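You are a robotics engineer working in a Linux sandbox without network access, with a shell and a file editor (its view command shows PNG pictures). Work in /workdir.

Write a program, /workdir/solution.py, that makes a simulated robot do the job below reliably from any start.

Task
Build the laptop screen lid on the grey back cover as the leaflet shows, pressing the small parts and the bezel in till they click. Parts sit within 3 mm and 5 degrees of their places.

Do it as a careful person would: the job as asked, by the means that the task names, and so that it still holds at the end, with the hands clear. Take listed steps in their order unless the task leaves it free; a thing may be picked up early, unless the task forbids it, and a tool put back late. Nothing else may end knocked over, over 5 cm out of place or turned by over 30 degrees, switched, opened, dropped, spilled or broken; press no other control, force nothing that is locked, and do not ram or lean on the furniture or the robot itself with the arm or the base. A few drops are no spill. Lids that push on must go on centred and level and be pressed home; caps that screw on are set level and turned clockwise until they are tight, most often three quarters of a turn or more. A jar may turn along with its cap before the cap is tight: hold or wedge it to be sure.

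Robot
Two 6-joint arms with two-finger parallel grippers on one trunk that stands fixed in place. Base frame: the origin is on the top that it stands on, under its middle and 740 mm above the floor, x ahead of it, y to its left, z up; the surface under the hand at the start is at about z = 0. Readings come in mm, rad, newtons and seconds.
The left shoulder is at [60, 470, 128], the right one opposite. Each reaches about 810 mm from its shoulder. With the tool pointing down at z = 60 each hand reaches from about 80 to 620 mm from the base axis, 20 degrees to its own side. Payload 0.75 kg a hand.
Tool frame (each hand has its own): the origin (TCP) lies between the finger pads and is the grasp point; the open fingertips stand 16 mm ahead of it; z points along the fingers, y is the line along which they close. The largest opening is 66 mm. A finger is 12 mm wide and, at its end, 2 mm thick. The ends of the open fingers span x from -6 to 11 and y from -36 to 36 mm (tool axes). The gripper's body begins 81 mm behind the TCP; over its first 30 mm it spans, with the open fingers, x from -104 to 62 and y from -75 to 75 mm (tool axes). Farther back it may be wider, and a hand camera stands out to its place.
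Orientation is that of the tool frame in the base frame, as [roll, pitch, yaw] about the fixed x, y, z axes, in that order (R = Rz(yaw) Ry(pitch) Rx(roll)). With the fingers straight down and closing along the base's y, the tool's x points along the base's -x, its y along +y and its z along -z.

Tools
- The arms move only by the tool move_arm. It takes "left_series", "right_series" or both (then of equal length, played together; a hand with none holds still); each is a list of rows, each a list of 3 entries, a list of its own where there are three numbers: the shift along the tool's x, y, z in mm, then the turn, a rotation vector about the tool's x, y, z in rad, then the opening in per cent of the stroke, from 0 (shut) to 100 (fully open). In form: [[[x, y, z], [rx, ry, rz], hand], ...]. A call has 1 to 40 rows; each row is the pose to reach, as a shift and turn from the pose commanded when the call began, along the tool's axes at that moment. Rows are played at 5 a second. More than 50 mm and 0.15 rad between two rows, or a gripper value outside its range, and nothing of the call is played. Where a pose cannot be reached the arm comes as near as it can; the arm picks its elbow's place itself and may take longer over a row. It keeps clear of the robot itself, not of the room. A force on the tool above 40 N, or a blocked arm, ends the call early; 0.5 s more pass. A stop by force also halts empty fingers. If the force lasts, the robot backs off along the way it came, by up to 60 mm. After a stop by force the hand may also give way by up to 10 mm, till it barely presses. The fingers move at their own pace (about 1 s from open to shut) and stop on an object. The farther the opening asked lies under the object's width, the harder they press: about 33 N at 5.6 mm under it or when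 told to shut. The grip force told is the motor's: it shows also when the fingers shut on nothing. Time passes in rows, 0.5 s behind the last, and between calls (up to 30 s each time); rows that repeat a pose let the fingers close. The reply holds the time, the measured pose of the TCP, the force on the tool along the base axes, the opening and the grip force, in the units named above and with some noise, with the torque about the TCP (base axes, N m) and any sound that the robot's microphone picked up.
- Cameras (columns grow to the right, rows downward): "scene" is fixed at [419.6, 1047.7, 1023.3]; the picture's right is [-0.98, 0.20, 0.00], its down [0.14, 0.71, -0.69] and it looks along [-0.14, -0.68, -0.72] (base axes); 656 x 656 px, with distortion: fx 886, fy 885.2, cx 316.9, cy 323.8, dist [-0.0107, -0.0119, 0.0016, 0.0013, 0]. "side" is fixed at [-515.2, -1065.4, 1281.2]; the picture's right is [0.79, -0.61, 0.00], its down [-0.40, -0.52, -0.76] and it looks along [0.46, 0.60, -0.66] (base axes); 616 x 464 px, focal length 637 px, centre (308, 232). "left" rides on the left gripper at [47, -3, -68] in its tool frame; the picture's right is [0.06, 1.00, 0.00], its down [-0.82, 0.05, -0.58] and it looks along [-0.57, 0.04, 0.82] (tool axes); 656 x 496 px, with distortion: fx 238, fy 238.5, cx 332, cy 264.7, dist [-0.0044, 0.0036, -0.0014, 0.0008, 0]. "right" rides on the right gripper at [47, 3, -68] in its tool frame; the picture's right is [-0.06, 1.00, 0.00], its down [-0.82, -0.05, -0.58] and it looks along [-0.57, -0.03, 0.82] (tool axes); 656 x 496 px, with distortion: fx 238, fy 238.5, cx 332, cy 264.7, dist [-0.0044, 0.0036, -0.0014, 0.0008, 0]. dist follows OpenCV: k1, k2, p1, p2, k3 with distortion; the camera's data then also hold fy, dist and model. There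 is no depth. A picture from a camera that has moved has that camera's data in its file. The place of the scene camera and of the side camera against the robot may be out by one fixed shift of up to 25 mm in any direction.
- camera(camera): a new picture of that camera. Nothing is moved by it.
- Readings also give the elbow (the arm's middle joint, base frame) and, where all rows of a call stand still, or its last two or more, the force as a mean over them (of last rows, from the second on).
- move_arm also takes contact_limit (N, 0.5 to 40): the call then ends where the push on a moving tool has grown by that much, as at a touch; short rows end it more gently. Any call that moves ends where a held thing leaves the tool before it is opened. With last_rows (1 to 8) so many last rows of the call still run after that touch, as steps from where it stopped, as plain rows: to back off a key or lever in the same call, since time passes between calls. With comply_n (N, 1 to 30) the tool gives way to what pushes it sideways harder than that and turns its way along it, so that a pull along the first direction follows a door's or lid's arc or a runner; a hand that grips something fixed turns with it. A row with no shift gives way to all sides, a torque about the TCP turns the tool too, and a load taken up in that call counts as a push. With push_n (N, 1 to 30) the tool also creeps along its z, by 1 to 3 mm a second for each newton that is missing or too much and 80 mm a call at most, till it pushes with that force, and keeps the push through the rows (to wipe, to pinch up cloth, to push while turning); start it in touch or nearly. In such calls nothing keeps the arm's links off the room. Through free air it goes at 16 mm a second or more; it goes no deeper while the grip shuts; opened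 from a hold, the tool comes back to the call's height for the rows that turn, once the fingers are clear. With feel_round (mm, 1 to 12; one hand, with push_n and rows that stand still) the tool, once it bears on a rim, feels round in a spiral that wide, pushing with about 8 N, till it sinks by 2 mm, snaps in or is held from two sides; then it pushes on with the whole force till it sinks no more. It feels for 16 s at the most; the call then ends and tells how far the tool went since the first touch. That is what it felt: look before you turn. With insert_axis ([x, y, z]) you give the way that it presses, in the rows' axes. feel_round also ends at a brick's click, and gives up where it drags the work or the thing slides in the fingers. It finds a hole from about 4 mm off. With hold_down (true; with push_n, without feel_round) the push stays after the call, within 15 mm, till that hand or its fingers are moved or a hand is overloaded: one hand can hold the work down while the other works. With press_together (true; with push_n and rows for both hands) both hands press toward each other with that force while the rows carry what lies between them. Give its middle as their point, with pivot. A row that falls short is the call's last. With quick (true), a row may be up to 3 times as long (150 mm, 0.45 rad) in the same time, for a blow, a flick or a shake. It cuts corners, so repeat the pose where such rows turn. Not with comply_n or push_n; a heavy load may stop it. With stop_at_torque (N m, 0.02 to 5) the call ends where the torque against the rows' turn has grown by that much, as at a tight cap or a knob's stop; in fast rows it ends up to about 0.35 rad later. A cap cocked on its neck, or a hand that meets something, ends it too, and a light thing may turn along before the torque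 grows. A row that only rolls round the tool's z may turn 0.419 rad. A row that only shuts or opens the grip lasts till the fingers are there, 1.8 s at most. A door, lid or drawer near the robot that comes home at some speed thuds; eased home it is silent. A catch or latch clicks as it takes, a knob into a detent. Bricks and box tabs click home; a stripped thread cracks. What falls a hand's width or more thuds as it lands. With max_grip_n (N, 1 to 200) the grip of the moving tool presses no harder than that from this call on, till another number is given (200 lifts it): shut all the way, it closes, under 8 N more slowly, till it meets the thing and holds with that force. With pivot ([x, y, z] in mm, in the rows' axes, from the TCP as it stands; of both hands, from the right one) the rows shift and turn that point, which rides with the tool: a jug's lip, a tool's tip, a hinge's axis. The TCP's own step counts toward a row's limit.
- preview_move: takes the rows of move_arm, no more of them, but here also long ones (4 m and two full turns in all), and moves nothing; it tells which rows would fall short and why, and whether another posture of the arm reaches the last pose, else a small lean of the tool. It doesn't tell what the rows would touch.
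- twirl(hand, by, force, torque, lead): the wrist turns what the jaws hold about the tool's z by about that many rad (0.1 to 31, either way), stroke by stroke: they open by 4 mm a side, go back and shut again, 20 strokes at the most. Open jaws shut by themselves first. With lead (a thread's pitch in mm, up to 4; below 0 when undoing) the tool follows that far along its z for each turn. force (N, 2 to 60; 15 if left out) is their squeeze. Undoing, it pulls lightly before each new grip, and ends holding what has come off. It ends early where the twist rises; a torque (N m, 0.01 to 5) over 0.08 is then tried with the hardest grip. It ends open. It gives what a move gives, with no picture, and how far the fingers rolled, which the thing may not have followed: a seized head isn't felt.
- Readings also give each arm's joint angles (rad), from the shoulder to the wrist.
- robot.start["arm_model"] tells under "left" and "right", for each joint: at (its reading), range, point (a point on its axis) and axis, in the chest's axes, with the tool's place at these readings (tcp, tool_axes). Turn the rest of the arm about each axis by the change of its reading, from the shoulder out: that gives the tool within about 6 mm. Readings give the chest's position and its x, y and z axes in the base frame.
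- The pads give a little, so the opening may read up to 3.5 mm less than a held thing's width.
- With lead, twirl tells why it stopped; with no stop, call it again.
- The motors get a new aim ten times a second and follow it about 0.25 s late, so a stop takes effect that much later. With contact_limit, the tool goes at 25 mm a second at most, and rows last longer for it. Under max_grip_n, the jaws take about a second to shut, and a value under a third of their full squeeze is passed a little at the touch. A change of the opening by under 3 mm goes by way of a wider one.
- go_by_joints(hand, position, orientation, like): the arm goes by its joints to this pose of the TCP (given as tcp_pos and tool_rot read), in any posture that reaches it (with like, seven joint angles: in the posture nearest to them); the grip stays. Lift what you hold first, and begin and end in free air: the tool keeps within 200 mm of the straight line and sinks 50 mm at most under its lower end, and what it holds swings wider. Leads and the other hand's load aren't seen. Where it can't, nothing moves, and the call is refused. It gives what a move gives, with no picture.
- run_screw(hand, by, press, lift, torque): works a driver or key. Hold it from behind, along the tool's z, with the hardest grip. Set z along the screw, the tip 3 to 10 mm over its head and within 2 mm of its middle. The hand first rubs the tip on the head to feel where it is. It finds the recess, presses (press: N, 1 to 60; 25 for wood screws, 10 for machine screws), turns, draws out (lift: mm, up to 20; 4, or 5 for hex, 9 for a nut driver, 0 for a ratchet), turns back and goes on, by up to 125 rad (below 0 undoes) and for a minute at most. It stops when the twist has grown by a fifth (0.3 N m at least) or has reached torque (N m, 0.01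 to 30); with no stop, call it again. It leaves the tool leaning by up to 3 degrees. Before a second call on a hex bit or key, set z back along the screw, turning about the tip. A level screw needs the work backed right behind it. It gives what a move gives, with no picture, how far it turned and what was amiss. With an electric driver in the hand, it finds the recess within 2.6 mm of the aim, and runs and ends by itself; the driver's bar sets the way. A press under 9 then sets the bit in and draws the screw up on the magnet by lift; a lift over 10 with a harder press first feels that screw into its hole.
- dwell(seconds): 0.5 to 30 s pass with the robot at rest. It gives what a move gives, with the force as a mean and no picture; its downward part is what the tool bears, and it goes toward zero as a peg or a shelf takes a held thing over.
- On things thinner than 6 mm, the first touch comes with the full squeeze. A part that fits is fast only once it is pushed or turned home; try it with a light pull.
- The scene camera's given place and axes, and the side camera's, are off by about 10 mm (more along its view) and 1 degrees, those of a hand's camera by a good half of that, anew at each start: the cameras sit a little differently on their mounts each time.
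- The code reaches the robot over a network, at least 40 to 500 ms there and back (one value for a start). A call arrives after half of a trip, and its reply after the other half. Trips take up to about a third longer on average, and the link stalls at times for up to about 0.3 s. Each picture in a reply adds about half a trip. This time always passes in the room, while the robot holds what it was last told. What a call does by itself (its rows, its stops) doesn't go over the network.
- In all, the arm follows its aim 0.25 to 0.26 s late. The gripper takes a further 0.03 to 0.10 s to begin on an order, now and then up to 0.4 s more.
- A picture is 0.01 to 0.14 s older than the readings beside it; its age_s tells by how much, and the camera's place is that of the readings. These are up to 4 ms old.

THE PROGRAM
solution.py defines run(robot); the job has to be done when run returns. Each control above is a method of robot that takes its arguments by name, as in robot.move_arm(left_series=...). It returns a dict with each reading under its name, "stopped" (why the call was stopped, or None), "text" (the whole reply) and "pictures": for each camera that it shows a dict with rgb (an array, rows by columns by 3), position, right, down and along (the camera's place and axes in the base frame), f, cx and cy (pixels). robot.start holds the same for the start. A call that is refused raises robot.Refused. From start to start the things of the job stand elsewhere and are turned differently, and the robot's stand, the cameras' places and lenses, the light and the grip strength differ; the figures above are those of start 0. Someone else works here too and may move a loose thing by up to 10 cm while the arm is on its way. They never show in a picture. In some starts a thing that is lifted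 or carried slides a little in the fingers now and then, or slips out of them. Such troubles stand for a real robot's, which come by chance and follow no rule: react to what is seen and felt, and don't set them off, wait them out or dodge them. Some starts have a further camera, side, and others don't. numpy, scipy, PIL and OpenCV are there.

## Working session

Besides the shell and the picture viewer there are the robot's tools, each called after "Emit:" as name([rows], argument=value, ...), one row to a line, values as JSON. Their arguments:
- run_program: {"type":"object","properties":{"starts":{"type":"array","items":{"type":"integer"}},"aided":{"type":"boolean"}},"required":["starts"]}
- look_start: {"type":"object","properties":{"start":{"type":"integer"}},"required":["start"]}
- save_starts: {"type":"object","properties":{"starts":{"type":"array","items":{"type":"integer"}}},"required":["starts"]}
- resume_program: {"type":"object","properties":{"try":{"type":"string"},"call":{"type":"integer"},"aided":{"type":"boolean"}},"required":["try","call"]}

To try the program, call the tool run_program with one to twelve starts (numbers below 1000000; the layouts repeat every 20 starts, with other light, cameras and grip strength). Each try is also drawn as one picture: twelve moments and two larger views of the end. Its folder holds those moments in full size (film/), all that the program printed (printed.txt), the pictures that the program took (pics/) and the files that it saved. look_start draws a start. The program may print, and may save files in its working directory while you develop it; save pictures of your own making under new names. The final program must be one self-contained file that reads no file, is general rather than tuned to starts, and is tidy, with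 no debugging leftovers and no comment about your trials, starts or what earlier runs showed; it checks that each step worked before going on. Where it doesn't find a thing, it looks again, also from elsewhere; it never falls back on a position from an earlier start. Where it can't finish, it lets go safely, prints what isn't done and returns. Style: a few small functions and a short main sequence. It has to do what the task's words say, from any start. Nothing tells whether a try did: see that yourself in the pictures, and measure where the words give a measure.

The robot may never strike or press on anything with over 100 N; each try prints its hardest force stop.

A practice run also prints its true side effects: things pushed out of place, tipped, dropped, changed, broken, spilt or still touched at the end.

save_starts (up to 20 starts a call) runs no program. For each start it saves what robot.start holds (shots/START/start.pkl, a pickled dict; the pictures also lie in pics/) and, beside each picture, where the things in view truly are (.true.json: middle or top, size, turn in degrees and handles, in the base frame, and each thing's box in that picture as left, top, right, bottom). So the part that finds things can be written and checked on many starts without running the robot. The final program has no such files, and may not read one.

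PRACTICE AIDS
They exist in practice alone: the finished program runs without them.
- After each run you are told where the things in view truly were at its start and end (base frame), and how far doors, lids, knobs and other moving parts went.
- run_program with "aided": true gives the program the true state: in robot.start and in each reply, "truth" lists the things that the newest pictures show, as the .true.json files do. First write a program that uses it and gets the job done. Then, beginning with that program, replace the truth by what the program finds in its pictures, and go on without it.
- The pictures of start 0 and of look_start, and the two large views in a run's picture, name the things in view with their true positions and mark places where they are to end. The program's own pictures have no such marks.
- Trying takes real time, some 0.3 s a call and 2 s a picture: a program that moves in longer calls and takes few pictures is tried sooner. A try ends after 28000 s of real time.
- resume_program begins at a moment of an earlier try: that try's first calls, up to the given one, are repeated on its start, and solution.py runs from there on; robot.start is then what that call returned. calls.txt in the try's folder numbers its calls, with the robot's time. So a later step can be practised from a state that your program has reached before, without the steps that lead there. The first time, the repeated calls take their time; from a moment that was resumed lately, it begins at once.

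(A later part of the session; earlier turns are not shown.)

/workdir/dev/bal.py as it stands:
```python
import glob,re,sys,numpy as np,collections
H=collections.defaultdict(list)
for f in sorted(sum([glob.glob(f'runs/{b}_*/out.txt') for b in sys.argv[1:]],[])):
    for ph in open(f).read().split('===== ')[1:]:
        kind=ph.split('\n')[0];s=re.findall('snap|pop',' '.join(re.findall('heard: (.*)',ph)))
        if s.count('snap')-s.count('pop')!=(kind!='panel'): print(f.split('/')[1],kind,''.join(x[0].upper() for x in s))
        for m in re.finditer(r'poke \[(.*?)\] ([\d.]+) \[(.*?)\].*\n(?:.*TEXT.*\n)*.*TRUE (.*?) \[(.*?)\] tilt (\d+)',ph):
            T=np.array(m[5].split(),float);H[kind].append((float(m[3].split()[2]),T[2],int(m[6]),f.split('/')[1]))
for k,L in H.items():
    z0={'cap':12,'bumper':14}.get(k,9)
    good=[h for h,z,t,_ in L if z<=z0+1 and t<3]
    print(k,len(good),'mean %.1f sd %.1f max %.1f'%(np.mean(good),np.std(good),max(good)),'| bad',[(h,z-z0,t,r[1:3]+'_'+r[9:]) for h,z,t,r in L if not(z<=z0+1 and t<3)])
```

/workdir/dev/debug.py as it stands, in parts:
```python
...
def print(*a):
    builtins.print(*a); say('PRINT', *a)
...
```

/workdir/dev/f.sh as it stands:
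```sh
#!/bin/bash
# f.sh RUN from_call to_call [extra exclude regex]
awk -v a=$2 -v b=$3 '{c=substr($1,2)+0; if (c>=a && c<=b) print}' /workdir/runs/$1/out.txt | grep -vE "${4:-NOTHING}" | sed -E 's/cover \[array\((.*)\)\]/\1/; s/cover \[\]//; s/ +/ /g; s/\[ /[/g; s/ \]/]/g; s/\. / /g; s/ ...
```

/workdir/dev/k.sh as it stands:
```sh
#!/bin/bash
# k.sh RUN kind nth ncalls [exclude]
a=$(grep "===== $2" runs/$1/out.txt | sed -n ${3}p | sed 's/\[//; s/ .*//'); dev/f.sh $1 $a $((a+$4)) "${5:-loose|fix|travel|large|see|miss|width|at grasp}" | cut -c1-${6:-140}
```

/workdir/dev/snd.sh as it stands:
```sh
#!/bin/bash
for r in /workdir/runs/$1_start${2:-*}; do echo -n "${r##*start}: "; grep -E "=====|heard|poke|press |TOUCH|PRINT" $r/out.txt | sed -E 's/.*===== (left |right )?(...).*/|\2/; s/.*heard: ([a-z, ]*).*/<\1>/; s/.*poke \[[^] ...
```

Emit:
run_program(starts=[124,126,127,128,130,131,139,149,156,157,141,153], aided=true)

```text
start 124: the program ran to its end; ended at 1374 s after 608 calls; force stops 0; side effects: none; picture: runs/034_start124/film.png
truly, at the start (base frame, mm): new display panel middle [290.0, 145.0, 25.0], turned -21.0 degrees; left lid hinge middle [468.0, 101.0, 5.0], turned -180.0 degrees; hinge cap middle [164.0, -45.0, 4.0], turned 70.0 degrees; copper aerial middle [390.0, 225.0, 3.0], turned -54.0 degrees; white wire clip middle [109.0, -111.0, 3.0], turned 18.0 degrees; right lid hinge middle [468.0, -100.0, 5.0], turned 0.0 degrees; hinge cap middle [103.0, 58.0, 4.0], turned -81.0 degrees; copper aerial middle [238.0, -237.0, 3.0], turned 16.0 degrees; white wire clip middle [462.0, -329.0, 3.0], turned -81.0 degrees; green webcam board middle [89.0, 198.0, 3.0], turned -107.0 degrees; pink microphone middle [156.0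, -237.0, 3.0], turned -96.0 degrees; gold lid catch middle [361.0, -345.0, 3.0], turned 25.0 degrees; new black bezel middle [328.0, -365.0, 17.0], turned 0.0 degrees; red bumper middle [487.0, 235.0, 4.0], turned 23.0 degrees; red bumper middle [320.0, -247.0, 4.0], turned 121.0 degrees; grey back cover middle [313.0, 0.0, 11.0], turned -90.0 degrees
truly, at the end (base frame, mm): new display panel middle [317.0, 0.0, 23.0], turned -90.0 degrees; left lid hinge middle [259.0, 116.0, 14.0], turned -90.0 degrees; hinge cap middle [203.0, -112.0, 16.0], turned -90.0 degrees; copper aerial middle [405.0, 85.0, 12.0], turned -90.0 degrees; white wire clip middle [225.0, -55.0, 12.0], turned -89.0 degrees; right lid hinge middle [259.0, -116.0, 14.0], turned -90.0 degrees; hinge cap middle [203.0, 111.0, 16.0], turned -90.0 degrees; copper aerial middle [405.0, -85.0, 12.0], turned -90.0 degrees; white wire clip middle [224.0, 55.0, 12.0], turned 90.0 degrees; green webcam board middle [405.0, 0.0, 12.0], turned 90.0 degrees; pink microphone middle [405.0, 46.0, 12.0], turned 92.0 degrees; new black bezel middle [314.0, 0.0, 14.0], turned -90.0 degrees; red bumper middle [403.0, 126.0, 18.0], turned -90.0 degrees; red bumper middle [404.0, -126.0, 18.0], turned 90.0 degrees; drive caddy middle [338.0, 800.0, 43.0], turned -90.0 degrees; blue air duct middle [360.0, 800.0, 27.0], turned -90.0 degrees

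start 126: the program ran to its end; ended at 1222 s after 628 calls; force stops 0; side effects: none; picture: runs/034_start126/film.png
truly, at the start (base frame, mm): new display panel middle [297.0, 242.0, 25.0], turned 61.0 degrees; left lid hinge middle [518.0, 100.0, 5.0], turned -180.0 degrees; hinge cap middle [193.0, 109.0, 4.0], turned 47.0 degrees; copper aerial middle [518.0, -8.0, 3.0], turned -10.0 degrees; white wire clip middle [159.0, 57.0, 3.0], turned -57.0 degrees; right lid hinge middle [518.0, -100.0, 5.0], turned 0.0 degrees; hinge cap middle [247.0, -212.0, 4.0], turned -117.0 degrees; copper aerial middle [344.0, -362.0, 3.0], turned 83.0 degrees; white wire clip middle [171.0, -49.0, 3.0], turned 1.0 degrees; green webcam board middle [514.0, 247.0, 3.0], turned -148.0 degrees; pink microphone middle [403.0, -325.0, 3.0], turned -92.0 degrees; gold lid catch middle [437.0, -219.0, 3.0], turned 103.0 degrees; new black bezel middle [378.0, -365.0, 17.0], turned 0.0 degrees; red bumper middle [126.0, -17.0, 4.0], turned -151.0 degrees; red bumper middle [374.0, -239.0, 4.0], turned -170.0 degrees; grey back cover middle [363.0, 0.0, 11.0], turned -90.0 degrees
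truly, at the end (base frame, mm): new display panel middle [366.0, -1.0, 23.0], turned -90.0 degrees; left lid hinge middle [309.0, 116.0, 14.0], turned -90.0 degrees; hinge cap middle [253.0, 113.0, 16.0], turned -91.0 degrees; copper aerial middle [455.0, 84.0, 12.0], turned -91.0 degrees; right lid hinge middle [308.0, -115.0, 14.0], turned -90.0 degrees; hinge cap middle [252.0, -112.0, 16.0], turned 90.0 degrees; copper aerial middle [454.0, -86.0, 12.0], turned 89.0 degrees; white wire clip middle [274.0, 55.0, 12.0], turned 90.0 degrees; green webcam board middle [454.0, -1.0, 12.0], turned 90.0 degrees; new black bezel middle [363.0, 0.0, 14.0], turned -90.0 degrees; red bumper middle [454.0, 125.0, 18.0], turned 90.0 degrees; red bumper middle [452.0, -127.0, 18.0], turned 90.0 degrees; thumb nut middle [388.0, 732.0, 63.0], turned -90.0 degrees; red brace middle [388.0, 800.0, 52.0], turned -90.0 degrees; drive caddy middle [388.0, 800.0, 43.0], turned -90.0 degrees; blue air duct middle [411.0, 800.0, 27.0], turned -90.0 degrees
the panel could not be lined up
the right arm was stopped: stopped in row 10 (right hand): the held thing left the tool; the commanded pose is now the measured one
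the right arm was stopped: stopped in row 31 (right hand): the held thing left the tool; the commanded pose is now the measured one

start 127: the program ran to its end; ended at 924 s after 499 calls; force stops 0; side effects: none; picture: runs/034_start127/film.png
truly, at the start (base frame, mm): new display panel middle [319.0, -16.0, 25.0], turned -19.0 degrees; left lid hinge middle [518.0, 50.0, 5.0], turned -180.0 degrees; hinge cap middle [432.0, 149.0, 4.0], turned 154.0 degrees; copper aerial middle [382.0, 161.0, 3.0], turned 156.0 degrees; white wire clip middle [544.0, 232.0, 3.0], turned 124.0 degrees; right lid hinge middle [518.0, -150.0, 5.0], turned 0.0 degrees; hinge cap middle [251.0, -279.0, 4.0], turned -151.0 degrees; copper aerial middle [340.0, -255.0, 3.0], turned -74.0 degrees; white wire clip middle [332.0, -356.0, 3.0], turned 18.0 degrees; green webcam board middle [239.0, 148.0, 3.0], turned -14.0 degrees; pink microphone middle [334.0, -471.0, 3.0], turned 24.0 degrees; gold lid catch middle [406.0, -279.0, 3.0], turned -148.0 degrees; new black bezel middle [378.0, -415.0, 17.0], turned 0.0 degrees; red bumper middle [194.0, -39.0, 4.0], turned -49.0 degrees; red bumper middle [390.0, -400.0, 4.0], turned -38.0 degrees; grey back cover middle [363.0, -50.0, 11.0], turned -90.0 degrees
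truly, at the end (base frame, mm): new display panel middle [367.0, -49.0, 23.0], turned -90.0 degrees; left lid hinge middle [309.0, 66.0, 14.0], turned -90.0 degrees; hinge cap middle [253.0, 62.0, 16.0], turned 90.0 degrees; copper aerial middle [455.0, 35.0, 12.0], turned -90.0 degrees; white wire clip middle [275.0, 5.0, 12.0], turned -90.0 degrees; right lid hinge middle [309.0, -166.0, 14.0], turned -90.0 degrees; hinge cap middle [253.0, -162.0, 16.0], turned 90.0 degrees; copper aerial middle [455.0, -135.0, 12.0], turned -90.0 degrees; new black bezel middle [364.0, -50.0, 14.0], turned -90.0 degrees; red bumper middle [454.0, -176.0, 18.0], turned -90.0 degrees; red bumper middle [453.0, 76.0, 18.0], turned 90.0 degrees; thumb nut middle [388.0, 682.0, 63.0], turned -90.0 degrees; red brace middle [388.0, 750.0, 52.0], turned -90.0 degrees; drive caddy middle [388.0, 750.0, 43.0], turned -90.0 degrees; blue air duct middle [411.0, 750.0, 27.0], turned -90.0 degrees; open computer case middle [388.0, 750.0, 32.0], turned -90.0 degrees
the webcam does not sit in its seat
the fingers met something over the webcam

start 128: the program ran to its end; ended at 970 s after 489 calls; force stops 0; side effects: none; picture: runs/034_start128/film.png
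truly, at the start (base frame, mm): new display panel middle [403.0, 396.0, 20.0], turned -85.0 degrees; left lid hinge middle [518.0, 100.0, 5.0], turned -180.0 degrees; hinge cap middle [428.0, 211.0, 4.0], turned -112.0 degrees; copper aerial middle [176.0, 267.0, 3.0], turned 13.0 degrees; white wire clip middle [147.0, 35.0, 3.0], turned -123.0 degrees; right lid hinge middle [518.0, -100.0, 5.0], turned 0.0 degrees; hinge cap middle [345.0, -335.0, 4.0], turned -149.0 degrees; copper aerial middle [119.0, -175.0, 3.0], turned 160.0 degrees; white wire clip middle [341.0, -246.0, 3.0], turned -93.0 degrees; green webcam board middle [212.0, 47.0, 3.0], turned 95.0 degrees; pink microphone middle [396.0, -256.0, 3.0], turned 174.0 degrees; gold lid catch middle [424.0, -201.0, 3.0], turned 154.0 degrees; new black bezel middle [377.0, -382.0, 14.0], turned -2.0 degrees; red bumper middle [276.0, 211.0, 4.0], turned -148.0 degrees; red bumper middle [305.0, -187.0, 4.0], turned 164.0 degrees; grey back cover middle [363.0, 0.0, 11.0], turned -90.0 degrees
truly, at the end (base frame, mm): new display panel middle [367.0, 0.0, 23.0], turned -90.0 degrees; left lid hinge middle [309.0, 115.0, 14.0], turned -90.0 degrees; hinge cap middle [253.0, 112.0, 16.0], turned 90.0 degrees; right lid hinge middle [309.0, -116.0, 14.0], turned -90.0 degrees; hinge cap middle [253.0, -112.0, 16.0], turned 90.0 degrees; copper aerial middle [455.0, -85.0, 12.0], turned -90.0 degrees; green webcam board middle [455.0, 0.0, 12.0], turned 90.0 degrees; new black bezel middle [364.0, 0.0, 14.0], turned -90.0 degrees; red bumper middle [454.0, 126.0, 18.0], turned 90.0 degrees; red bumper middle [453.0, -126.0, 18.0], turned 90.0 degrees; thumb nut middle [388.0, 732.0, 63.0], turned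 -90.0 degrees; red brace middle [388.0, 800.0, 52.0], turned -90.0 degrees; drive caddy middle [388.0, 800.0, 43.0], turned -90.0 degrees; blue air duct middle [411.0, 800.0, 27.0], turned -90.0 degrees; open computer case middle [388.0, 800.0, 32.0], turned -90.0 degrees; thumb nut middle [388.0, 868.0, 63.0], turned -90.0 degrees

start 130: the program ran to its end; ended at 1185 s after 536 calls; force stops 0; side effects: none; picture: runs/034_start130/film.png
truly, at the start (base frame, mm): new display panel middle [321.0, 162.0, 26.0], turned 127.0 degrees; left lid hinge middle [518.0, 150.0, 5.0], turned -180.0 degrees; hinge cap middle [169.0, 69.0, 4.0], turned 61.0 degrees; copper aerial middle [156.0, 181.0, 3.0], turned 165.0 degrees; white wire clip middle [528.0, 368.0, 3.0], turned 163.0 degrees; right lid hinge middle [518.0, -50.0, 5.0], turned 0.0 degrees; hinge cap middle [146.0, 7.0, 4.0], turned -10.0 degrees; copper aerial middle [416.0, -272.0, 3.0], turned 137.0 degrees; white wire clip middle [211.0, 88.0, 3.0], turned -135.0 degrees; green webcam board middle [188.0, 282.0, 3.0], turned 178.0 degrees; pink microphone middle [296.0, -145.0, 3.0], turned -104.0 degrees; gold lid catch middle [206.0, -129.0, 3.0], turned -169.0 degrees; new black bezel middle [378.0, -315.0, 17.0], turned 0.0 degrees; red bumper middle [83.0, 91.0, 4.0], turned -104.0 degrees; red bumper middle [180.0, -98.0, 4.0], turned -66.0 degrees; grey back cover middle [363.0, 50.0, 11.0], turned -90.0 degrees
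truly, at the end (base frame, mm): new display panel middle [366.0, 50.0, 23.0], turned -90.0 degrees; left lid hinge middle [309.0, 166.0, 14.0], turned -90.0 degrees; hinge cap middle [253.0, -62.0, 16.0], turned -90.0 degrees; copper aerial middle [455.0, 135.0, 12.0], turned 90.0 degrees; right lid hinge middle [309.0, -65.0, 14.0], turned -90.0 degrees; hinge cap middle [253.0, 162.0, 16.0], turned -90.0 degrees; white wire clip middle [274.0, 105.0, 12.0], turned 90.0 degrees; green webcam board middle [455.0, 50.0, 12.0], turned 90.0 degrees; new black bezel middle [363.0, 50.0, 14.0], turned -90.0 degrees; red bumper middle [454.0, 176.0, 18.0], turned 90.0 degrees; red bumper middle [453.0, -76.0, 18.0], turned 90.0 degrees; thumb nut middle [388.0, 782.0, 63.0], turned -90.0 degrees; red brace middle [388.0, 850.0, 52.0], turned -90.0 degrees; drive caddy middle [388.0, 850.0, 43.0], turned -90.0 degrees; blue air duct middle [411.0, 850.0, 27.0], turned -90.0 degrees; open computer case middle [388.0, 850.0, 32.0], turned -90.0 degrees
the right arm was stopped: stopped in row 36 (right hand): the held thing left the tool; the commanded pose is now the measured one

start 131: the program ran to its end; ended at 1272 s after 607 calls; force stops 0; side effects: none; picture: runs/034_start131/film.png
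truly, at the start (base frame, mm): new display panel middle [330.0, 192.0, 26.0], turned -43.0 degrees; left lid hinge middle [468.0, 151.0, 5.0], turned -180.0 degrees; hinge cap middle [93.0, 39.0, 4.0], turned -150.0 degrees; copper aerial middle [315.0, 337.0, 3.0], turned -50.0 degrees; right lid hinge middle [468.0, -50.0, 5.0], turned 0.0 degrees; hinge cap middle [303.0, -155.0, 4.0], turned -122.0 degrees; copper aerial middle [441.0, -215.0, 3.0], turned -119.0 degrees; white wire clip middle [264.0, -179.0, 3.0], turned -46.0 degrees; green webcam board middle [80.0, 183.0, 3.0], turned -20.0 degrees; pink microphone middle [412.0, -158.0, 3.0], turned 12.0 degrees; gold lid catch middle [117.0, -213.0, 3.0], turned -79.0 degrees; new black bezel middle [328.0, -315.0, 17.0], turned 0.0 degrees; red bumper middle [147.0, -50.0, 4.0], turned 107.0 degrees; red bumper middle [202.0, -194.0, 4.0], turned 80.0 degrees; grey back cover middle [313.0, 50.0, 11.0], turned -90.0 degrees; screen lid leaflet middle [601.0, 34.0, 133.0], turned -90.0 degrees
truly, at the end (base frame, mm): new display panel middle [316.0, 50.0, 23.0], turned -90.0 degrees; left lid hinge middle [259.0, 166.0, 14.0], turned -91.0 degrees; hinge cap middle [203.0, 163.0, 16.0], turned 89.0 degrees; copper aerial middle [405.0, 135.0, 12.0], turned -90.0 degrees; right lid hinge middle [258.0, -65.0, 14.0], turned -90.0 degrees; hinge cap middle [202.0, -61.0, 16.0], turned 90.0 degrees; copper aerial middle [404.0, -35.0, 12.0], turned 89.0 degrees; white wire clip middle [224.0, -4.0, 12.0], turned -90.0 degrees; green webcam board middle [404.0, 50.0, 12.0], turned -90.0 degrees; pink microphone middle [404.0, 96.0, 12.0], turned 90.0 degrees; gold lid catch middle [404.0, 4.0, 12.0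], turned 89.0 degrees; new black bezel middle [313.0, 50.0, 14.0], turned -90.0 degrees; red bumper middle [403.0, 176.0, 18.0], turned 90.0 degrees; red bumper middle [403.0, -76.0, 18.0], turned -90.0 degrees
the fingers did not get down beside the aerial
the right arm was stopped: stopped in row 9 (right hand): the held thing left the tool; the commanded pose is now the measured one
the right arm was stopped: stopped in row 15 (right hand): the held thing left the tool; the commanded pose is now the measured one
the right arm was stopped: stopped in row 27 (right hand): the held thing left the tool; the commanded pose is now the measured one

start 139: the program ran to its end; ended at 1038 s after 548 calls; force stops 0; side effects: none; picture: runs/034_start139/film.png
truly, at the start (base frame, mm): new display panel middle [242.0, 154.0, 23.0], turned -45.0 degrees; left lid hinge middle [518.0, 150.0, 5.0], turned -180.0 degrees; hinge cap middle [146.0, 89.0, 4.0], turned -69.0 degrees; copper aerial middle [209.0, 36.0, 3.0], turned -15.0 degrees; white wire clip middle [206.0, -108.0, 3.0], turned -171.0 degrees; right lid hinge middle [517.0, -58.0, 5.0], turned 1.0 degrees; hinge cap middle [343.0, -358.0, 4.0], turned -109.0 degrees; copper aerial middle [279.0, -176.0, 3.0], turned -169.0 degrees; white wire clip middle [402.0, -168.0, 3.0], turned -89.0 degrees; green webcam board middle [310.0, 298.0, 3.0], turned -129.0 degrees; pink microphone middle [233.0, -217.0, 3.0], turned 18.0 degrees; gold lid catch middle [328.0, -258.0, 3.0], turned -147.0 degrees; new black bezel middle [378.0, -315.0, 17.0], turned 0.0 degrees; red bumper middle [572.0, -211.0, 4.0], turned -46.0 degrees; grey back cover middle [363.0, 50.0, 11.0], turned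 -90.0 degrees; screen lid leaflet middle [649.0, 50.0, 133.0], turned -90.0 degrees
truly, at the end (base frame, mm): new display panel middle [366.0, 51.0, 23.0], turned -90.0 degrees; left lid hinge middle [309.0, 166.0, 14.0], turned -90.0 degrees; hinge cap middle [253.0, 162.0, 16.0], turned -90.0 degrees; copper aerial middle [455.0, 135.0, 12.0], turned -90.0 degrees; white wire clip middle [275.0, -5.0, 12.0], turned 90.0 degrees; right lid hinge middle [309.0, -66.0, 14.0], turned -90.0 degrees; hinge cap middle [253.0, -62.0, 16.0], turned 90.0 degrees; copper aerial middle [455.0, -35.0, 12.0], turned -90.0 degrees; white wire clip middle [274.0, 105.0, 12.0], turned 90.0 degrees; green webcam board middle [455.0, 50.0, 12.0], turned 90.0 degrees; pink microphone middle [455.0, 96.0, 12.0], turned 90.0 degrees; gold lid catch middle [455.0, 4.0, 12.0], turned -90.0 degrees; new black bezel middle [363.0, 50.0, 14.0], turned -90.0 degrees; red bumper middle [454.0, 176.0, 18.0], turned 90.0 degrees; red bumper middle [453.0, -76.0, 18.0], turned -90.0 degrees; thumb nut middle [388.0, 782.0, 63.0], turned -90.0 degrees

start 149: the program ran to its end; ended at 936 s after 509 calls; force stops 0; side effects: none; picture: runs/034_start149/film.png
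truly, at the start (base frame, mm): new display panel middle [235.0, 320.0, 21.0], turned -5.0 degrees; left lid hinge middle [518.0, 101.0, 5.0], turned -180.0 degrees; hinge cap middle [188.0, -125.0, 4.0], turned -58.0 degrees; copper aerial middle [491.0, 257.0, 3.0], turned -73.0 degrees; white wire clip middle [408.0, 277.0, 3.0], turned 135.0 degrees; right lid hinge middle [281.0, -189.0, 5.0], turned -90.0 degrees; hinge cap middle [204.0, 31.0, 4.0], turned 168.0 degrees; copper aerial middle [518.0, -321.0, 3.0], turned 67.0 degrees; white wire clip middle [515.0, -235.0, 3.0], turned 88.0 degrees; green webcam board middle [192.0, 136.0, 3.0], turned 17.0 degrees; pink microphone middle [155.0, -169.0, 3.0], turned 89.0 degrees; gold lid catch middle [423.0, -192.0, 3.0], turned -79.0 degrees; new black bezel middle [342.0, -389.0, 14.0], turned 1.0 degrees; red bumper middle [201.0, -56.0, 4.0], turned 165.0 degrees; grey back cover middle [363.0, 0.0, 11.0], turned -90.0 degrees; screen lid leaflet middle [649.0, 0.0, 133.0], turned -90.0 degrees
truly, at the end (base frame, mm): new display panel middle [366.0, 0.0, 23.0], turned -90.0 degrees; left lid hinge middle [309.0, 116.0, 14.0], turned -90.0 degrees; hinge cap middle [252.0, -112.0, 16.0], turned -90.0 degrees; copper aerial middle [454.0, 84.0, 12.0], turned -90.0 degrees; white wire clip middle [274.0, 55.0, 12.0], turned 90.0 degrees; right lid hinge middle [308.0, -115.0, 14.0], turned -90.0 degrees; hinge cap middle [253.0, 112.0, 16.0], turned 89.0 degrees; green webcam board middle [454.0, -1.0, 12.0], turned -90.0 degrees; new black bezel middle [363.0, 0.0, 14.0], turned -90.0 degrees; red bumper middle [453.0, 126.0, 18.0], turned 90.0 degrees; red bumper middle [453.0, -126.0, 18.0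], turned 90.0 degrees; thumb nut middle [388.0, 732.0, 63.0], turned -90.0 degrees; red brace middle [388.0, 800.0, 52.0], turned -90.0 degrees; drive caddy middle [388.0, 800.0, 43.0], turned -90.0 degrees; blue air duct middle [410.0, 800.0, 27.0], turned -90.0 degrees; open computer case middle [388.0, 800.0, 32.0], turned -90.0 degrees

start 156: the program ran to its end; ended at 1031 s after 527 calls; force stops 0; side effects: none; picture: runs/034_start156/film.png
truly, at the start (base frame, mm): new display panel middle [178.0, 244.0, 22.0], turned -129.0 degrees; left lid hinge middle [333.0, 388.0, 5.0], turned 35.0 degrees; hinge cap middle [66.0, 145.0, 4.0], turned 160.0 degrees; copper aerial middle [466.0, 171.0, 3.0], turned 179.0 degrees; right lid hinge middle [468.0, -50.0, 5.0], turned 0.0 degrees; hinge cap middle [327.0, -247.0, 4.0], turned 137.0 degrees; copper aerial middle [50.0, -158.0, 3.0], turned -153.0 degrees; white wire clip middle [384.0, -159.0, 3.0], turned 84.0 degrees; green webcam board middle [453.0, 255.0, 3.0], turned -157.0 degrees; pink microphone middle [355.0, -197.0, 3.0], turned -79.0 degrees; gold lid catch middle [313.0, -158.0, 3.0], turned -71.0 degrees; new black bezel middle [328.0, -315.0, 17.0], turned 0.0 degrees; red bumper middle [52.0, 46.0, 4.0], turned -165.0 degrees; grey back cover middle [313.0, 50.0, 11.0], turned -90.0 degrees; screen lid leaflet middle [599.0, 50.0, 133.0], turned -90.0 degrees
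truly, at the end (base frame, mm): new display panel middle [316.0, 51.0, 23.0], turned -90.0 degrees; left lid hinge middle [259.0, 166.0, 14.0], turned -90.0 degrees; hinge cap middle [203.0, 163.0, 16.0], turned 90.0 degrees; copper aerial middle [405.0, 135.0, 12.0], turned 90.0 degrees; right lid hinge middle [259.0, -64.0, 14.0], turned -89.0 degrees; hinge cap middle [203.0, -62.0, 16.0], turned 90.0 degrees; copper aerial middle [404.0, -35.0, 12.0], turned -90.0 degrees; white wire clip middle [224.0, -4.0, 12.0], turned -90.0 degrees; green webcam board middle [405.0, 50.0, 12.0], turned 90.0 degrees; gold lid catch middle [405.0, 4.0, 12.0], turned 90.0 degrees; new black bezel middle [313.0, 51.0, 14.0], turned -90.0 degrees; red bumper middle [404.0, 176.0, 18.0], turned 90.0 degrees; red bumper middle [403.0, -76.0, 18.0], turned 90.0 degrees; thumb nut middle [338.0, 782.0, 63.0], turned -90.0 degrees; red brace middle [338.0, 850.0, 52.0], turned -90.0 degrees; drive caddy middle [338.0, 850.0, 43.0], turned -90.0 degrees
the aerial is not where it was seen
the left arm was stopped: out of reach
the right arm was stopped: out of reach

start 157: the program ran to its end; ended at 1050 s after 561 calls; force stops 0; side effects: none; picture: runs/034_start157/film.png
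truly, at the start (base frame, mm): new display panel middle [321.0, 230.0, 26.0], turned -156.0 degrees; left lid hinge middle [468.0, 151.0, 5.0], turned -180.0 degrees; hinge cap middle [277.0, 472.0, 4.0], turned -49.0 degrees; copper aerial middle [118.0, -16.0, 3.0], turned 132.0 degrees; white wire clip middle [132.0, 37.0, 3.0], turned 114.0 degrees; right lid hinge middle [544.0, -263.0, 5.0], turned -102.0 degrees; hinge cap middle [312.0, -405.0, 4.0], turned -1.0 degrees; copper aerial middle [302.0, -158.0, 3.0], turned -10.0 degrees; white wire clip middle [459.0, -114.0, 3.0], turned -145.0 degrees; green webcam board middle [361.0, 321.0, 3.0], turned -82.0 degrees; pink microphone middle [81.0, -72.0, 3.0], turned 148.0 degrees; gold lid catch middle [166.0, 11.0, 3.0], turned -148.0 degrees; new black bezel middle [328.0, -315.0, 17.0], turned 0.0 degrees; red bumper middle [137.0, 107.0, 4.0], turned 35.0 degrees; red bumper middle [163.0, -32.0, 4.0], turned 3.0 degrees; grey back cover middle [313.0, 50.0, 11.0], turned -90.0 degrees
truly, at the end (base frame, mm): new display panel middle [316.0, 50.0, 23.0], turned -90.0 degrees; left lid hinge middle [259.0, 166.0, 14.0], turned -90.0 degrees; hinge cap middle [203.0, 163.0, 16.0], turned -90.0 degrees; copper aerial middle [405.0, 134.0, 12.0], turned 90.0 degrees; white wire clip middle [224.0, 106.0, 12.0], turned 90.0 degrees; right lid hinge middle [258.0, -65.0, 14.0], turned -90.0 degrees; hinge cap middle [202.0, -61.0, 16.0], turned -90.0 degrees; pink microphone middle [404.0, 95.0, 12.0], turned 89.0 degrees; gold lid catch middle [404.0, 3.0, 12.0], turned -91.0 degrees; new black bezel middle [313.0, 50.0, 14.0], turned -90.0 degrees; red bumper middle [402.0, -77.0, 18.0], turned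 -90.0 degrees; red bumper middle [404.0, 175.0, 18.0], turned -90.0 degrees; thumb nut middle [338.0, 782.0, 63.0], turned -90.0 degrees; red brace middle [338.0, 850.0, 52.0], turned -90.0 degrees; drive caddy middle [338.0, 850.0, 43.0], turned -90.0 degrees; blue air duct middle [360.0, 850.0, 27.0], turned -90.0 degrees
the cap is not where it was seen

start 141: the program ran to its end; ended at 1019 s after 551 calls; force stops 0; side effects: none; picture: runs/034_start141/film.png
truly, at the start (base frame, mm): new display panel middle [312.0, 199.0, 26.0], turned 104.0 degrees; left lid hinge middle [518.0, 51.0, 5.0], turned -180.0 degrees; hinge cap middle [90.0, 27.0, 4.0], turned -48.0 degrees; copper aerial middle [182.0, -108.0, 3.0], turned -94.0 degrees; white wire clip middle [201.0, -33.0, 3.0], turned 65.0 degrees; right lid hinge middle [396.0, -496.0, 5.0], turned -178.0 degrees; hinge cap middle [109.0, -193.0, 4.0], turned 139.0 degrees; copper aerial middle [524.0, -282.0, 3.0], turned -80.0 degrees; white wire clip middle [142.0, 61.0, 3.0], turned -39.0 degrees; green webcam board middle [486.0, 215.0, 3.0], turned 42.0 degrees; pink microphone middle [150.0, -342.0, 3.0], turned 122.0 degrees; gold lid catch middle [195.0, -198.0, 3.0], turned -16.0 degrees; new black bezel middle [378.0, -415.0, 17.0], turned 0.0 degrees; red bumper middle [392.0, 425.0, 4.0], turned 2.0 degrees; red bumper middle [424.0, -386.0, 4.0], turned 148.0 degrees; grey back cover middle [363.0, -50.0, 11.0], turned -90.0 degrees
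truly, at the end (base frame, mm): new display panel middle [366.0, -50.0, 23.0], turned -90.0 degrees; left lid hinge middle [309.0, 66.0, 14.0], turned -90.0 degrees; hinge cap middle [253.0, 62.0, 16.0], turned -90.0 degrees; copper aerial middle [455.0, -135.0, 12.0], turned 90.0 degrees; right lid hinge middle [309.0, -165.0, 14.0], turned -89.0 degrees; hinge cap middle [253.0, -162.0, 16.0], turned 90.0 degrees; green webcam board middle [455.0, -50.0, 12.0], turned -89.0 degrees; new black bezel middle [364.0, -50.0, 14.0], turned -90.0 degrees; red bumper middle [453.0, 77.0, 18.0], turned 90.0 degrees; red bumper middle [454.0, -175.0, 18.0], turned 90.0 degrees; thumb nut middle [388.0, 682.0, 63.0], turned -90.0 degrees; red brace middle [388.0, 750.0, 52.0], turned -90.0 degrees; drive caddy middle [388.0, 750.0, 43.0], turned -90.0 degrees; blue air duct middle [411.0, 750.0, 27.0], turned -90.0 degrees; open computer case middle [388.0, 750.0, 32.0], turned -90.0 degrees; thumb nut middle [388.0, 818.0, 63.0], turned -90.0 degrees

start 153: the program ran to its end; ended at 1064 s after 589 calls; force stops 0; side effects: none; picture: runs/034_start153/film.png
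truly, at the start (base frame, mm): new display panel middle [326.0, -20.0, 25.0], turned 43.0 degrees; left lid hinge middle [468.0, 51.0, 5.0], turned -180.0 degrees; hinge cap middle [490.0, 319.0, 4.0], turned 136.0 degrees; copper aerial middle [323.0, 175.0, 3.0], turned 149.0 degrees; white wire clip middle [366.0, 244.0, 3.0], turned -83.0 degrees; right lid hinge middle [468.0, -150.0, 5.0], turned 0.0 degrees; hinge cap middle [278.0, -263.0, 4.0], turned -62.0 degrees; copper aerial middle [522.0, -313.0, 3.0], turned 117.0 degrees; white wire clip middle [418.0, -237.0, 3.0], turned -156.0 degrees; green webcam board middle [423.0, 182.0, 3.0], turned -176.0 degrees; pink microphone middle [137.0, -145.0, 3.0], turned -177.0 degrees; gold lid catch middle [338.0, -440.0, 3.0], turned -89.0 degrees; new black bezel middle [328.0, -423.0, 17.0], turned 0.0 degrees; red bumper middle [83.0, 22.0, 4.0], turned 94.0 degrees; red bumper middle [435.0, -279.0, 4.0], turned 168.0 degrees; grey back cover middle [313.0, -50.0, 11.0], turned -90.0 degrees
truly, at the end (base frame, mm): new display panel middle [317.0, -50.0, 23.0], turned -90.0 degrees; left lid hinge middle [259.0, 65.0, 14.0], turned -90.0 degrees; hinge cap middle [203.0, 62.0, 16.0], turned 89.0 degrees; right lid hinge middle [259.0, -166.0, 14.0], turned -90.0 degrees; hinge cap middle [203.0, -163.0, 16.0], turned -90.0 degrees; copper aerial middle [405.0, -135.0, 12.0], turned 90.0 degrees; white wire clip middle [225.0, -105.0, 12.0], turned -90.0 degrees; green webcam board middle [405.0, -50.0, 12.0], turned 90.0 degrees; pink microphone middle [405.0, -4.0, 12.0], turned -90.0 degrees; new black bezel middle [314.0, -50.0, 14.0], turned -90.0 degrees; red bumper middle [404.0, 75.0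, 18.0], turned -90.0 degrees; thumb nut middle [338.0, 682.0, 63.0], turned -90.0 degrees; red brace middle [338.0, 750.0, 52.0], turned -90.0 degrees; drive caddy middle [338.0, 750.0, 43.0], turned -90.0 degrees; blue air duct middle [361.0, 750.0, 27.0], turned -90.0 degrees; open computer case middle [338.0, 750.0, 32.0], turned -90.0 degrees
```

```bash
cd /workdir; python3 dev/bal.py 034 | grep start; dev/snd.sh 034 | cut -c1-200
```

```text
124: |hinp0p2<S>p0|hin<S>p0|aerp0p2<S>k0|aerp0p2<S>k0|micp0p2<S>k0|webp0p2<S>|catp0p2<S>k0|cli<S>p0|clip0p2p0p2p0p2k0<S>k3|panp0p3|bezp0p3k3<S>k7|cap<S>p0|cap<S>p0|bump0p3<S>k0|bump0p3<S>k0

126: |hinp0p2p0<S>p1.5|hin<S>p0|aerp0<S>p2|aerp0p2<S><P><S>k0|micp0p2<S>k0|webp0p2k0<S>k3|catp0p2<S>k0|clip0p2k0<S>k3|clip0p2k0<S>k3|pan!p0p2p0p3|bez!<thud >!p0p3k3<S>k7|capp0<S>p2|capp0<S>p2|bump0p3k

127: |hinp0p2<S>p0|hin<S>p0|aerp0p2<S>k0|aerp0p2k0<S>k3|micp0p2<S>k0|webp0p2!<S>!|catp0p2<S>k0|clip0p2<S>k0|cli<S>p0<P><S>k0|panp0p3|bezp0p3k3<S>k7|cap<S>p0|cap<S>p0|bump0p3<S>k0|bump0p3<S>k0

128: |hin<S>p0|hin<S>p0|aerp0p2<S>k0|aer<S>p0|micp0p2<S>k0|web<S>p0|catp0p2<S>k0|clip0<S>p2|cli<S>p0|panp0p3|bezp0p3k3<S>k7|capp0<S>p2|capp0<S>p2|bump0p3<S>k0|bump0p3<S>k0

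130: |hinp0p2<S>p0|hinp0<S>p1.5|aerp0p2<S>k0|aerp0p2k0<S>k3|micp0<S>p2<P><S>k0|webp0p2k0<S>k3|catp0<S>p2|clip0<S>p0|clip0p0p2k0<S>k3|panp0p3|bez<thud >!p0p3k3<S>k7|cap<S>p0|cap<S>p0|bump0p3<S>k0|bum<S

131: |hinp0p2<S>p0|hin<S>p0|aerp0p2<S>k0|aerp0p2!p0p2<S>k0|micp0<S>p2<P><S>k0|webp0p2<S>|catp0<S>p2<P><S>k0|clip0<S>p2|cli<S>p0|panp0p3|bez!!!p0p3k3<S>k7|capp0<S, P>p0p2p4k0k2k4k0k2k4<S>|capp0<S>p2|bu

139: |hinp0p2p0<S>p1.5|hin<S>p0|aer<S>p0|aerp0p2<S>k0|micp0p2p0p2<S>k0|webp0p2<S>k0|catp0p2<S>k0|clip0<S>p2|cli<S>p0|panp0p3|bezp0p3k3<S>k7|capp0<S>p2|cap<S>p0|bump0p3<S>k0|bump0<S>p3

141: |hinp0p2p0<S>p1.5|hinp0p2<S>p0|aerp0p0p2<S>k0|aer<S>p0|micp0p2<S>k0|webp0p2<S>k0|catp0<S>p2<P><S>k0|clip0<S>p2|clip0p2<S>k0|panp0p3|bezp0p3Kk3k7k10<S>k13|capp0p2<S>p4|capp0<S>p2|bump0<S>p3|bump0<

149: |hin<S>p0|hin<S>p0|aerp0p2<S>k0|aerp0<S>p2|micp0p2<S>k0|web<S>p0|catp0p2<S>k0|cli<S>p0|clip0p2k0<S>k3|panp0p3|bezp0p3k3k7<S>k10|capp0<S>p2|capp0<S>p2|bump0<S>p3<P><S>|bum<S>p0

153: |hinp0p2p0<S>p1.5|hin<S>p0|aerp0p2<S>k0|aerp0p2<S>k0|micp0p2<S>k0|webp0p2<S>k0|catp0p2<S>k0|clip0p2k0<S>k3|clip0<S>p2|panp0p3p0p3|bezp0p3k3k7<S>k10|capp0<S>p2|cap<S>p0|bump0p3<S>k0|bump0p3<S>k0

156: |hinp0p2<S>p0|hin<S>p0|aer!p0p2k0<S>k3|aer<S>p0|micp0p2<S>k0|web<S>p0|catp0p2<S>k0|cli<S>p0|cli<S>p0|panp0p3|bezp0p3k3<S>k7|capp0p2<S>p4|capp0<S>p2|bump0p3<S>k0|bum!!p0p3k0k3<S>k6

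157: |hinp0p2<S>p0|hinp0p2<S>p0|aerp0<S>p2|aerp0p2<S>k0|micp0p2<S>k0|webp0p0p2k0<S>k3|catp0p2<S>k0|clip0<S>p2|cli<S>p0|panp0p3|bezp0p3k3<S>k7|cap<S>p0|cap!p0<S>p0|bump0p3<S>k0|bump0p3Kk0<S>k3
```

```bash
cd /workdir; cat > dev/slips.py <<'E'
import glob,re,sys,collections
n=collections.Counter();L=collections.defaultdict(list)
for r in sorted(glob.glob('/workdir/runs/0[1-9][0-9]_start*')):
    name=r.split('/')[-1];b=int(name[:3])
    if b<17 or len(glob.glob(f'/workdir/runs/{name[:3]}_*'))<3: continue
    kind=None;last=''
    for l in open(r+'/out.txt'):
        m=re.search(r'== move (.*?) (left|right) \S+ grasp \[(.*?)\]',l)
        if m: kind=m[1];lean=m[3].split()[4]
        if '] width' in l: n[kind]+=1;last='lift';w=l.split()[-1]
        if 'travel' in l: last='travel'
        if 'miss' in l or 'side view' in l: last='seat'
        if 'TEXT' in l and 'left the tool' in l: L[name.replace('_start','_')].append(f"{kind}:{last}{re.search(r'row (.d*)'.replace('.d',chr(92)+'d'),l)[1]}/l{lean}/w{w}")
print(n)
for k,v in L.items(): print(k,int(k.split('_')[1])%20,*v)
E
python3 dev/slips.py
```

```text
Counter({'cap': 197, 'aerial': 187, 'clip': 187, 'bumper': 183, 'bezel': 181, 'panel': 169, 'right hinge': 102, 'left hinge': 97, 'microphone': 94, 'webcam': 93, 'catch': 90})
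017_0 0 bezel:travel40/l10./w31.5 bezel:travel2/l-10./w31.2 bezel:travel5/l0./w31.2
017_1 1 bezel:travel15/l10./w31.7
017_15 15 panel:travel9/l0./w1.0
017_2 2 right hinge:travel9/l0./w25.0
018_15 15 bezel:lift9/l0./w31.5
019_70 10 bezel:travel32/l10./w31.5
022_80 0 right hinge:travel2/l10./w24.8 bezel:lift9/l10./w31.8 bezel:travel39/l0./w31.8
022_81 1 left hinge:lift1/l10./w24.8
022_83 3 clip:travel7/l0./w10.8
022_88 8 bezel:travel7/l10./w31.5
022_97 17 clip:travel1/l0./w11.1
024_100 0 bezel:travel39/l10./w31.6
024_101 1 bezel:travel28/l0./w31.7 bezel:travel25/l10./w31.4
024_95 15 bezel:travel16/l30./w31.5 bezel:travel24/l0./w31.5 bezel:lift8/l0./w31.5
025_107 7 left hinge:travel8/l10./w24.8
025_109 9 bezel:travel1/l0./w31.5
025_114 14 webcam:travel6/l0./w7.8
028_122 2 bezel:lift9/l0./w31.6
034_126 6 bezel:travel10/l10./w31.5 bezel:travel31/l0./w31.5
034_130 10 bezel:travel36/l10./w31.5
034_131 11 bezel:travel9/l0./w31.4 bezel:lift15/l0./w31.4 bezel:travel27/l10./w31.4
```

```bash
cd /workdir && dev/k.sh 034_start127 webcam 1 50 "loose|fix|travel|large|miss|width" 170 | grep -v catch | head -50
```

```text
[214] TRUE microphone [92 45 9 0 0 180] tilt 0 [9.0, 16.0] est-true [-0.6 1.1 0.7] [0., -1]
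[214] ===== webcam
[214] == move webcam left 2.9 grasp [-0 -1.6 4.6 0 30 90] from [238.3 165.9 0 0 -0 76.1] to [452.9 -33.1 9 0 0 -0.4]
[218] see webcam 218 0.49/65 [-0 -0.5 0 -0 -0 -0.1] [-125.1 198.5 -0.3 0 -0 75.9]
[220] see webcam 220 0.48/85 [-0.5 -0 0 -0 -0 0.3] [-125.6 198.5 -0.3 -0 0 76.2]
[221] at grasp [0.6 -0 0.6 0 -0.2 0.1] bias [-0.2 -0.2 -0.6 0.3 1 0.5]
[224] see webcam 224 0.75/92 [-0.3 0.1 -0.2 -0.1 0 0.1] [-126.3 198.4 26.9 -0.1 0.1 76.7]
[224] TRUE webcam [-124 198 27 0 0 76] tilt 2 [27.0, 34.0] est-true [-2.3 0.4 -0.1] [0., -1]
[227] see webcam 227 0.51/61 [-0 0.2 -0.1 -0 -0 -0.1] [91 3 28.2 1 0.6 -0]
[227] TRUE webcam [91 2 28 0 0 0] tilt 1 [28.0, 34.0] est-true [0.1 0.8 0.3] [0., -1]
[231] TRUE webcam [92 -1 15 0 0 0] tilt 1 [15.0, 22.0] est-true [0.1 0.7 1.2] [0., -1]
[232] press 0 [0.2 0.3 2.6 0.6 -0.2 -0.4] [-1.9, 1.1, 4.0] 8.0
[232] TOUCH webcam [0.2 0.3 2.6 0.6 -0.2 -0.4]
[233] press 2 [0.4 -0 2.6 0.4 -0 -0.2] [-3.4, 4.2, 7.2] 8.0
[238] see webcam 238 0.61/112 [8.3 0.4 -0.1 -0.2 0.5 -0.1] [99.7 0.4 9.6 -0.2 0.5 -0.1]
[238] SITS webcam 0.38 [8.3 0.4 0.6 -0.2 0.5 -0.1]
[238] TRUE webcam [92 -1 10 0 0 0] tilt 0 [10.0, 17.0] est-true [7.7 1.4 -0.4] [0., -1]
[238] PRINT the webcam does not sit in its seat
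[238] == move webcam right 4.3 grasp [-0 0.5 3.3 0 10 -90] from [461.2 -32.7 9.6 -0.2 0.5 -0.4] to [452.9 -33.1 9 0 0 -0.4]
[241] see webcam 241 0.52/108 [0.6 1.9 -0.2 -0.2 -0.3 0.5] [100.3 2.3 9.4 -0.3 0.2 0.4]
[242] TEXT heard: snap
[245] PRINT the fingers met something over the webcam
[248] see webcam 248 0.53/102 [0.8 0.8 1.3 2 -3.2 -0.3] [91.4 -0 9.7 0 0 -0]
[248] SITS webcam 0.35 [0 0 0.7 0 0 0]
[248] TRUE webcam [92 0 9 0 0 0] tilt 0 [9.0, 16.0] est-true [-0.6 -0 0.7] [1., 0]
[250] see bezel 250 0.69/75 [0.3 1 -0.4 0.1 0.1 0.1] [16.9 -364.6 11.6 0.4 0 89.8]
[253] at grasp [0.2 0.2 -0.3 -0.1 -0 1.1] bias [-0.1 0.1 0.1 0.1 -0.5 0.5]
[261] press 0 [-0 -0.9 0.3 -0.2 0.3 -0.3] [-2.9, -2.9, 1.8] 8.0
[262] press 2 [0.6 -0.1 0.2 -0 0.1 -0.3] [-2.8, -0.5, 6.4] 8.0
```

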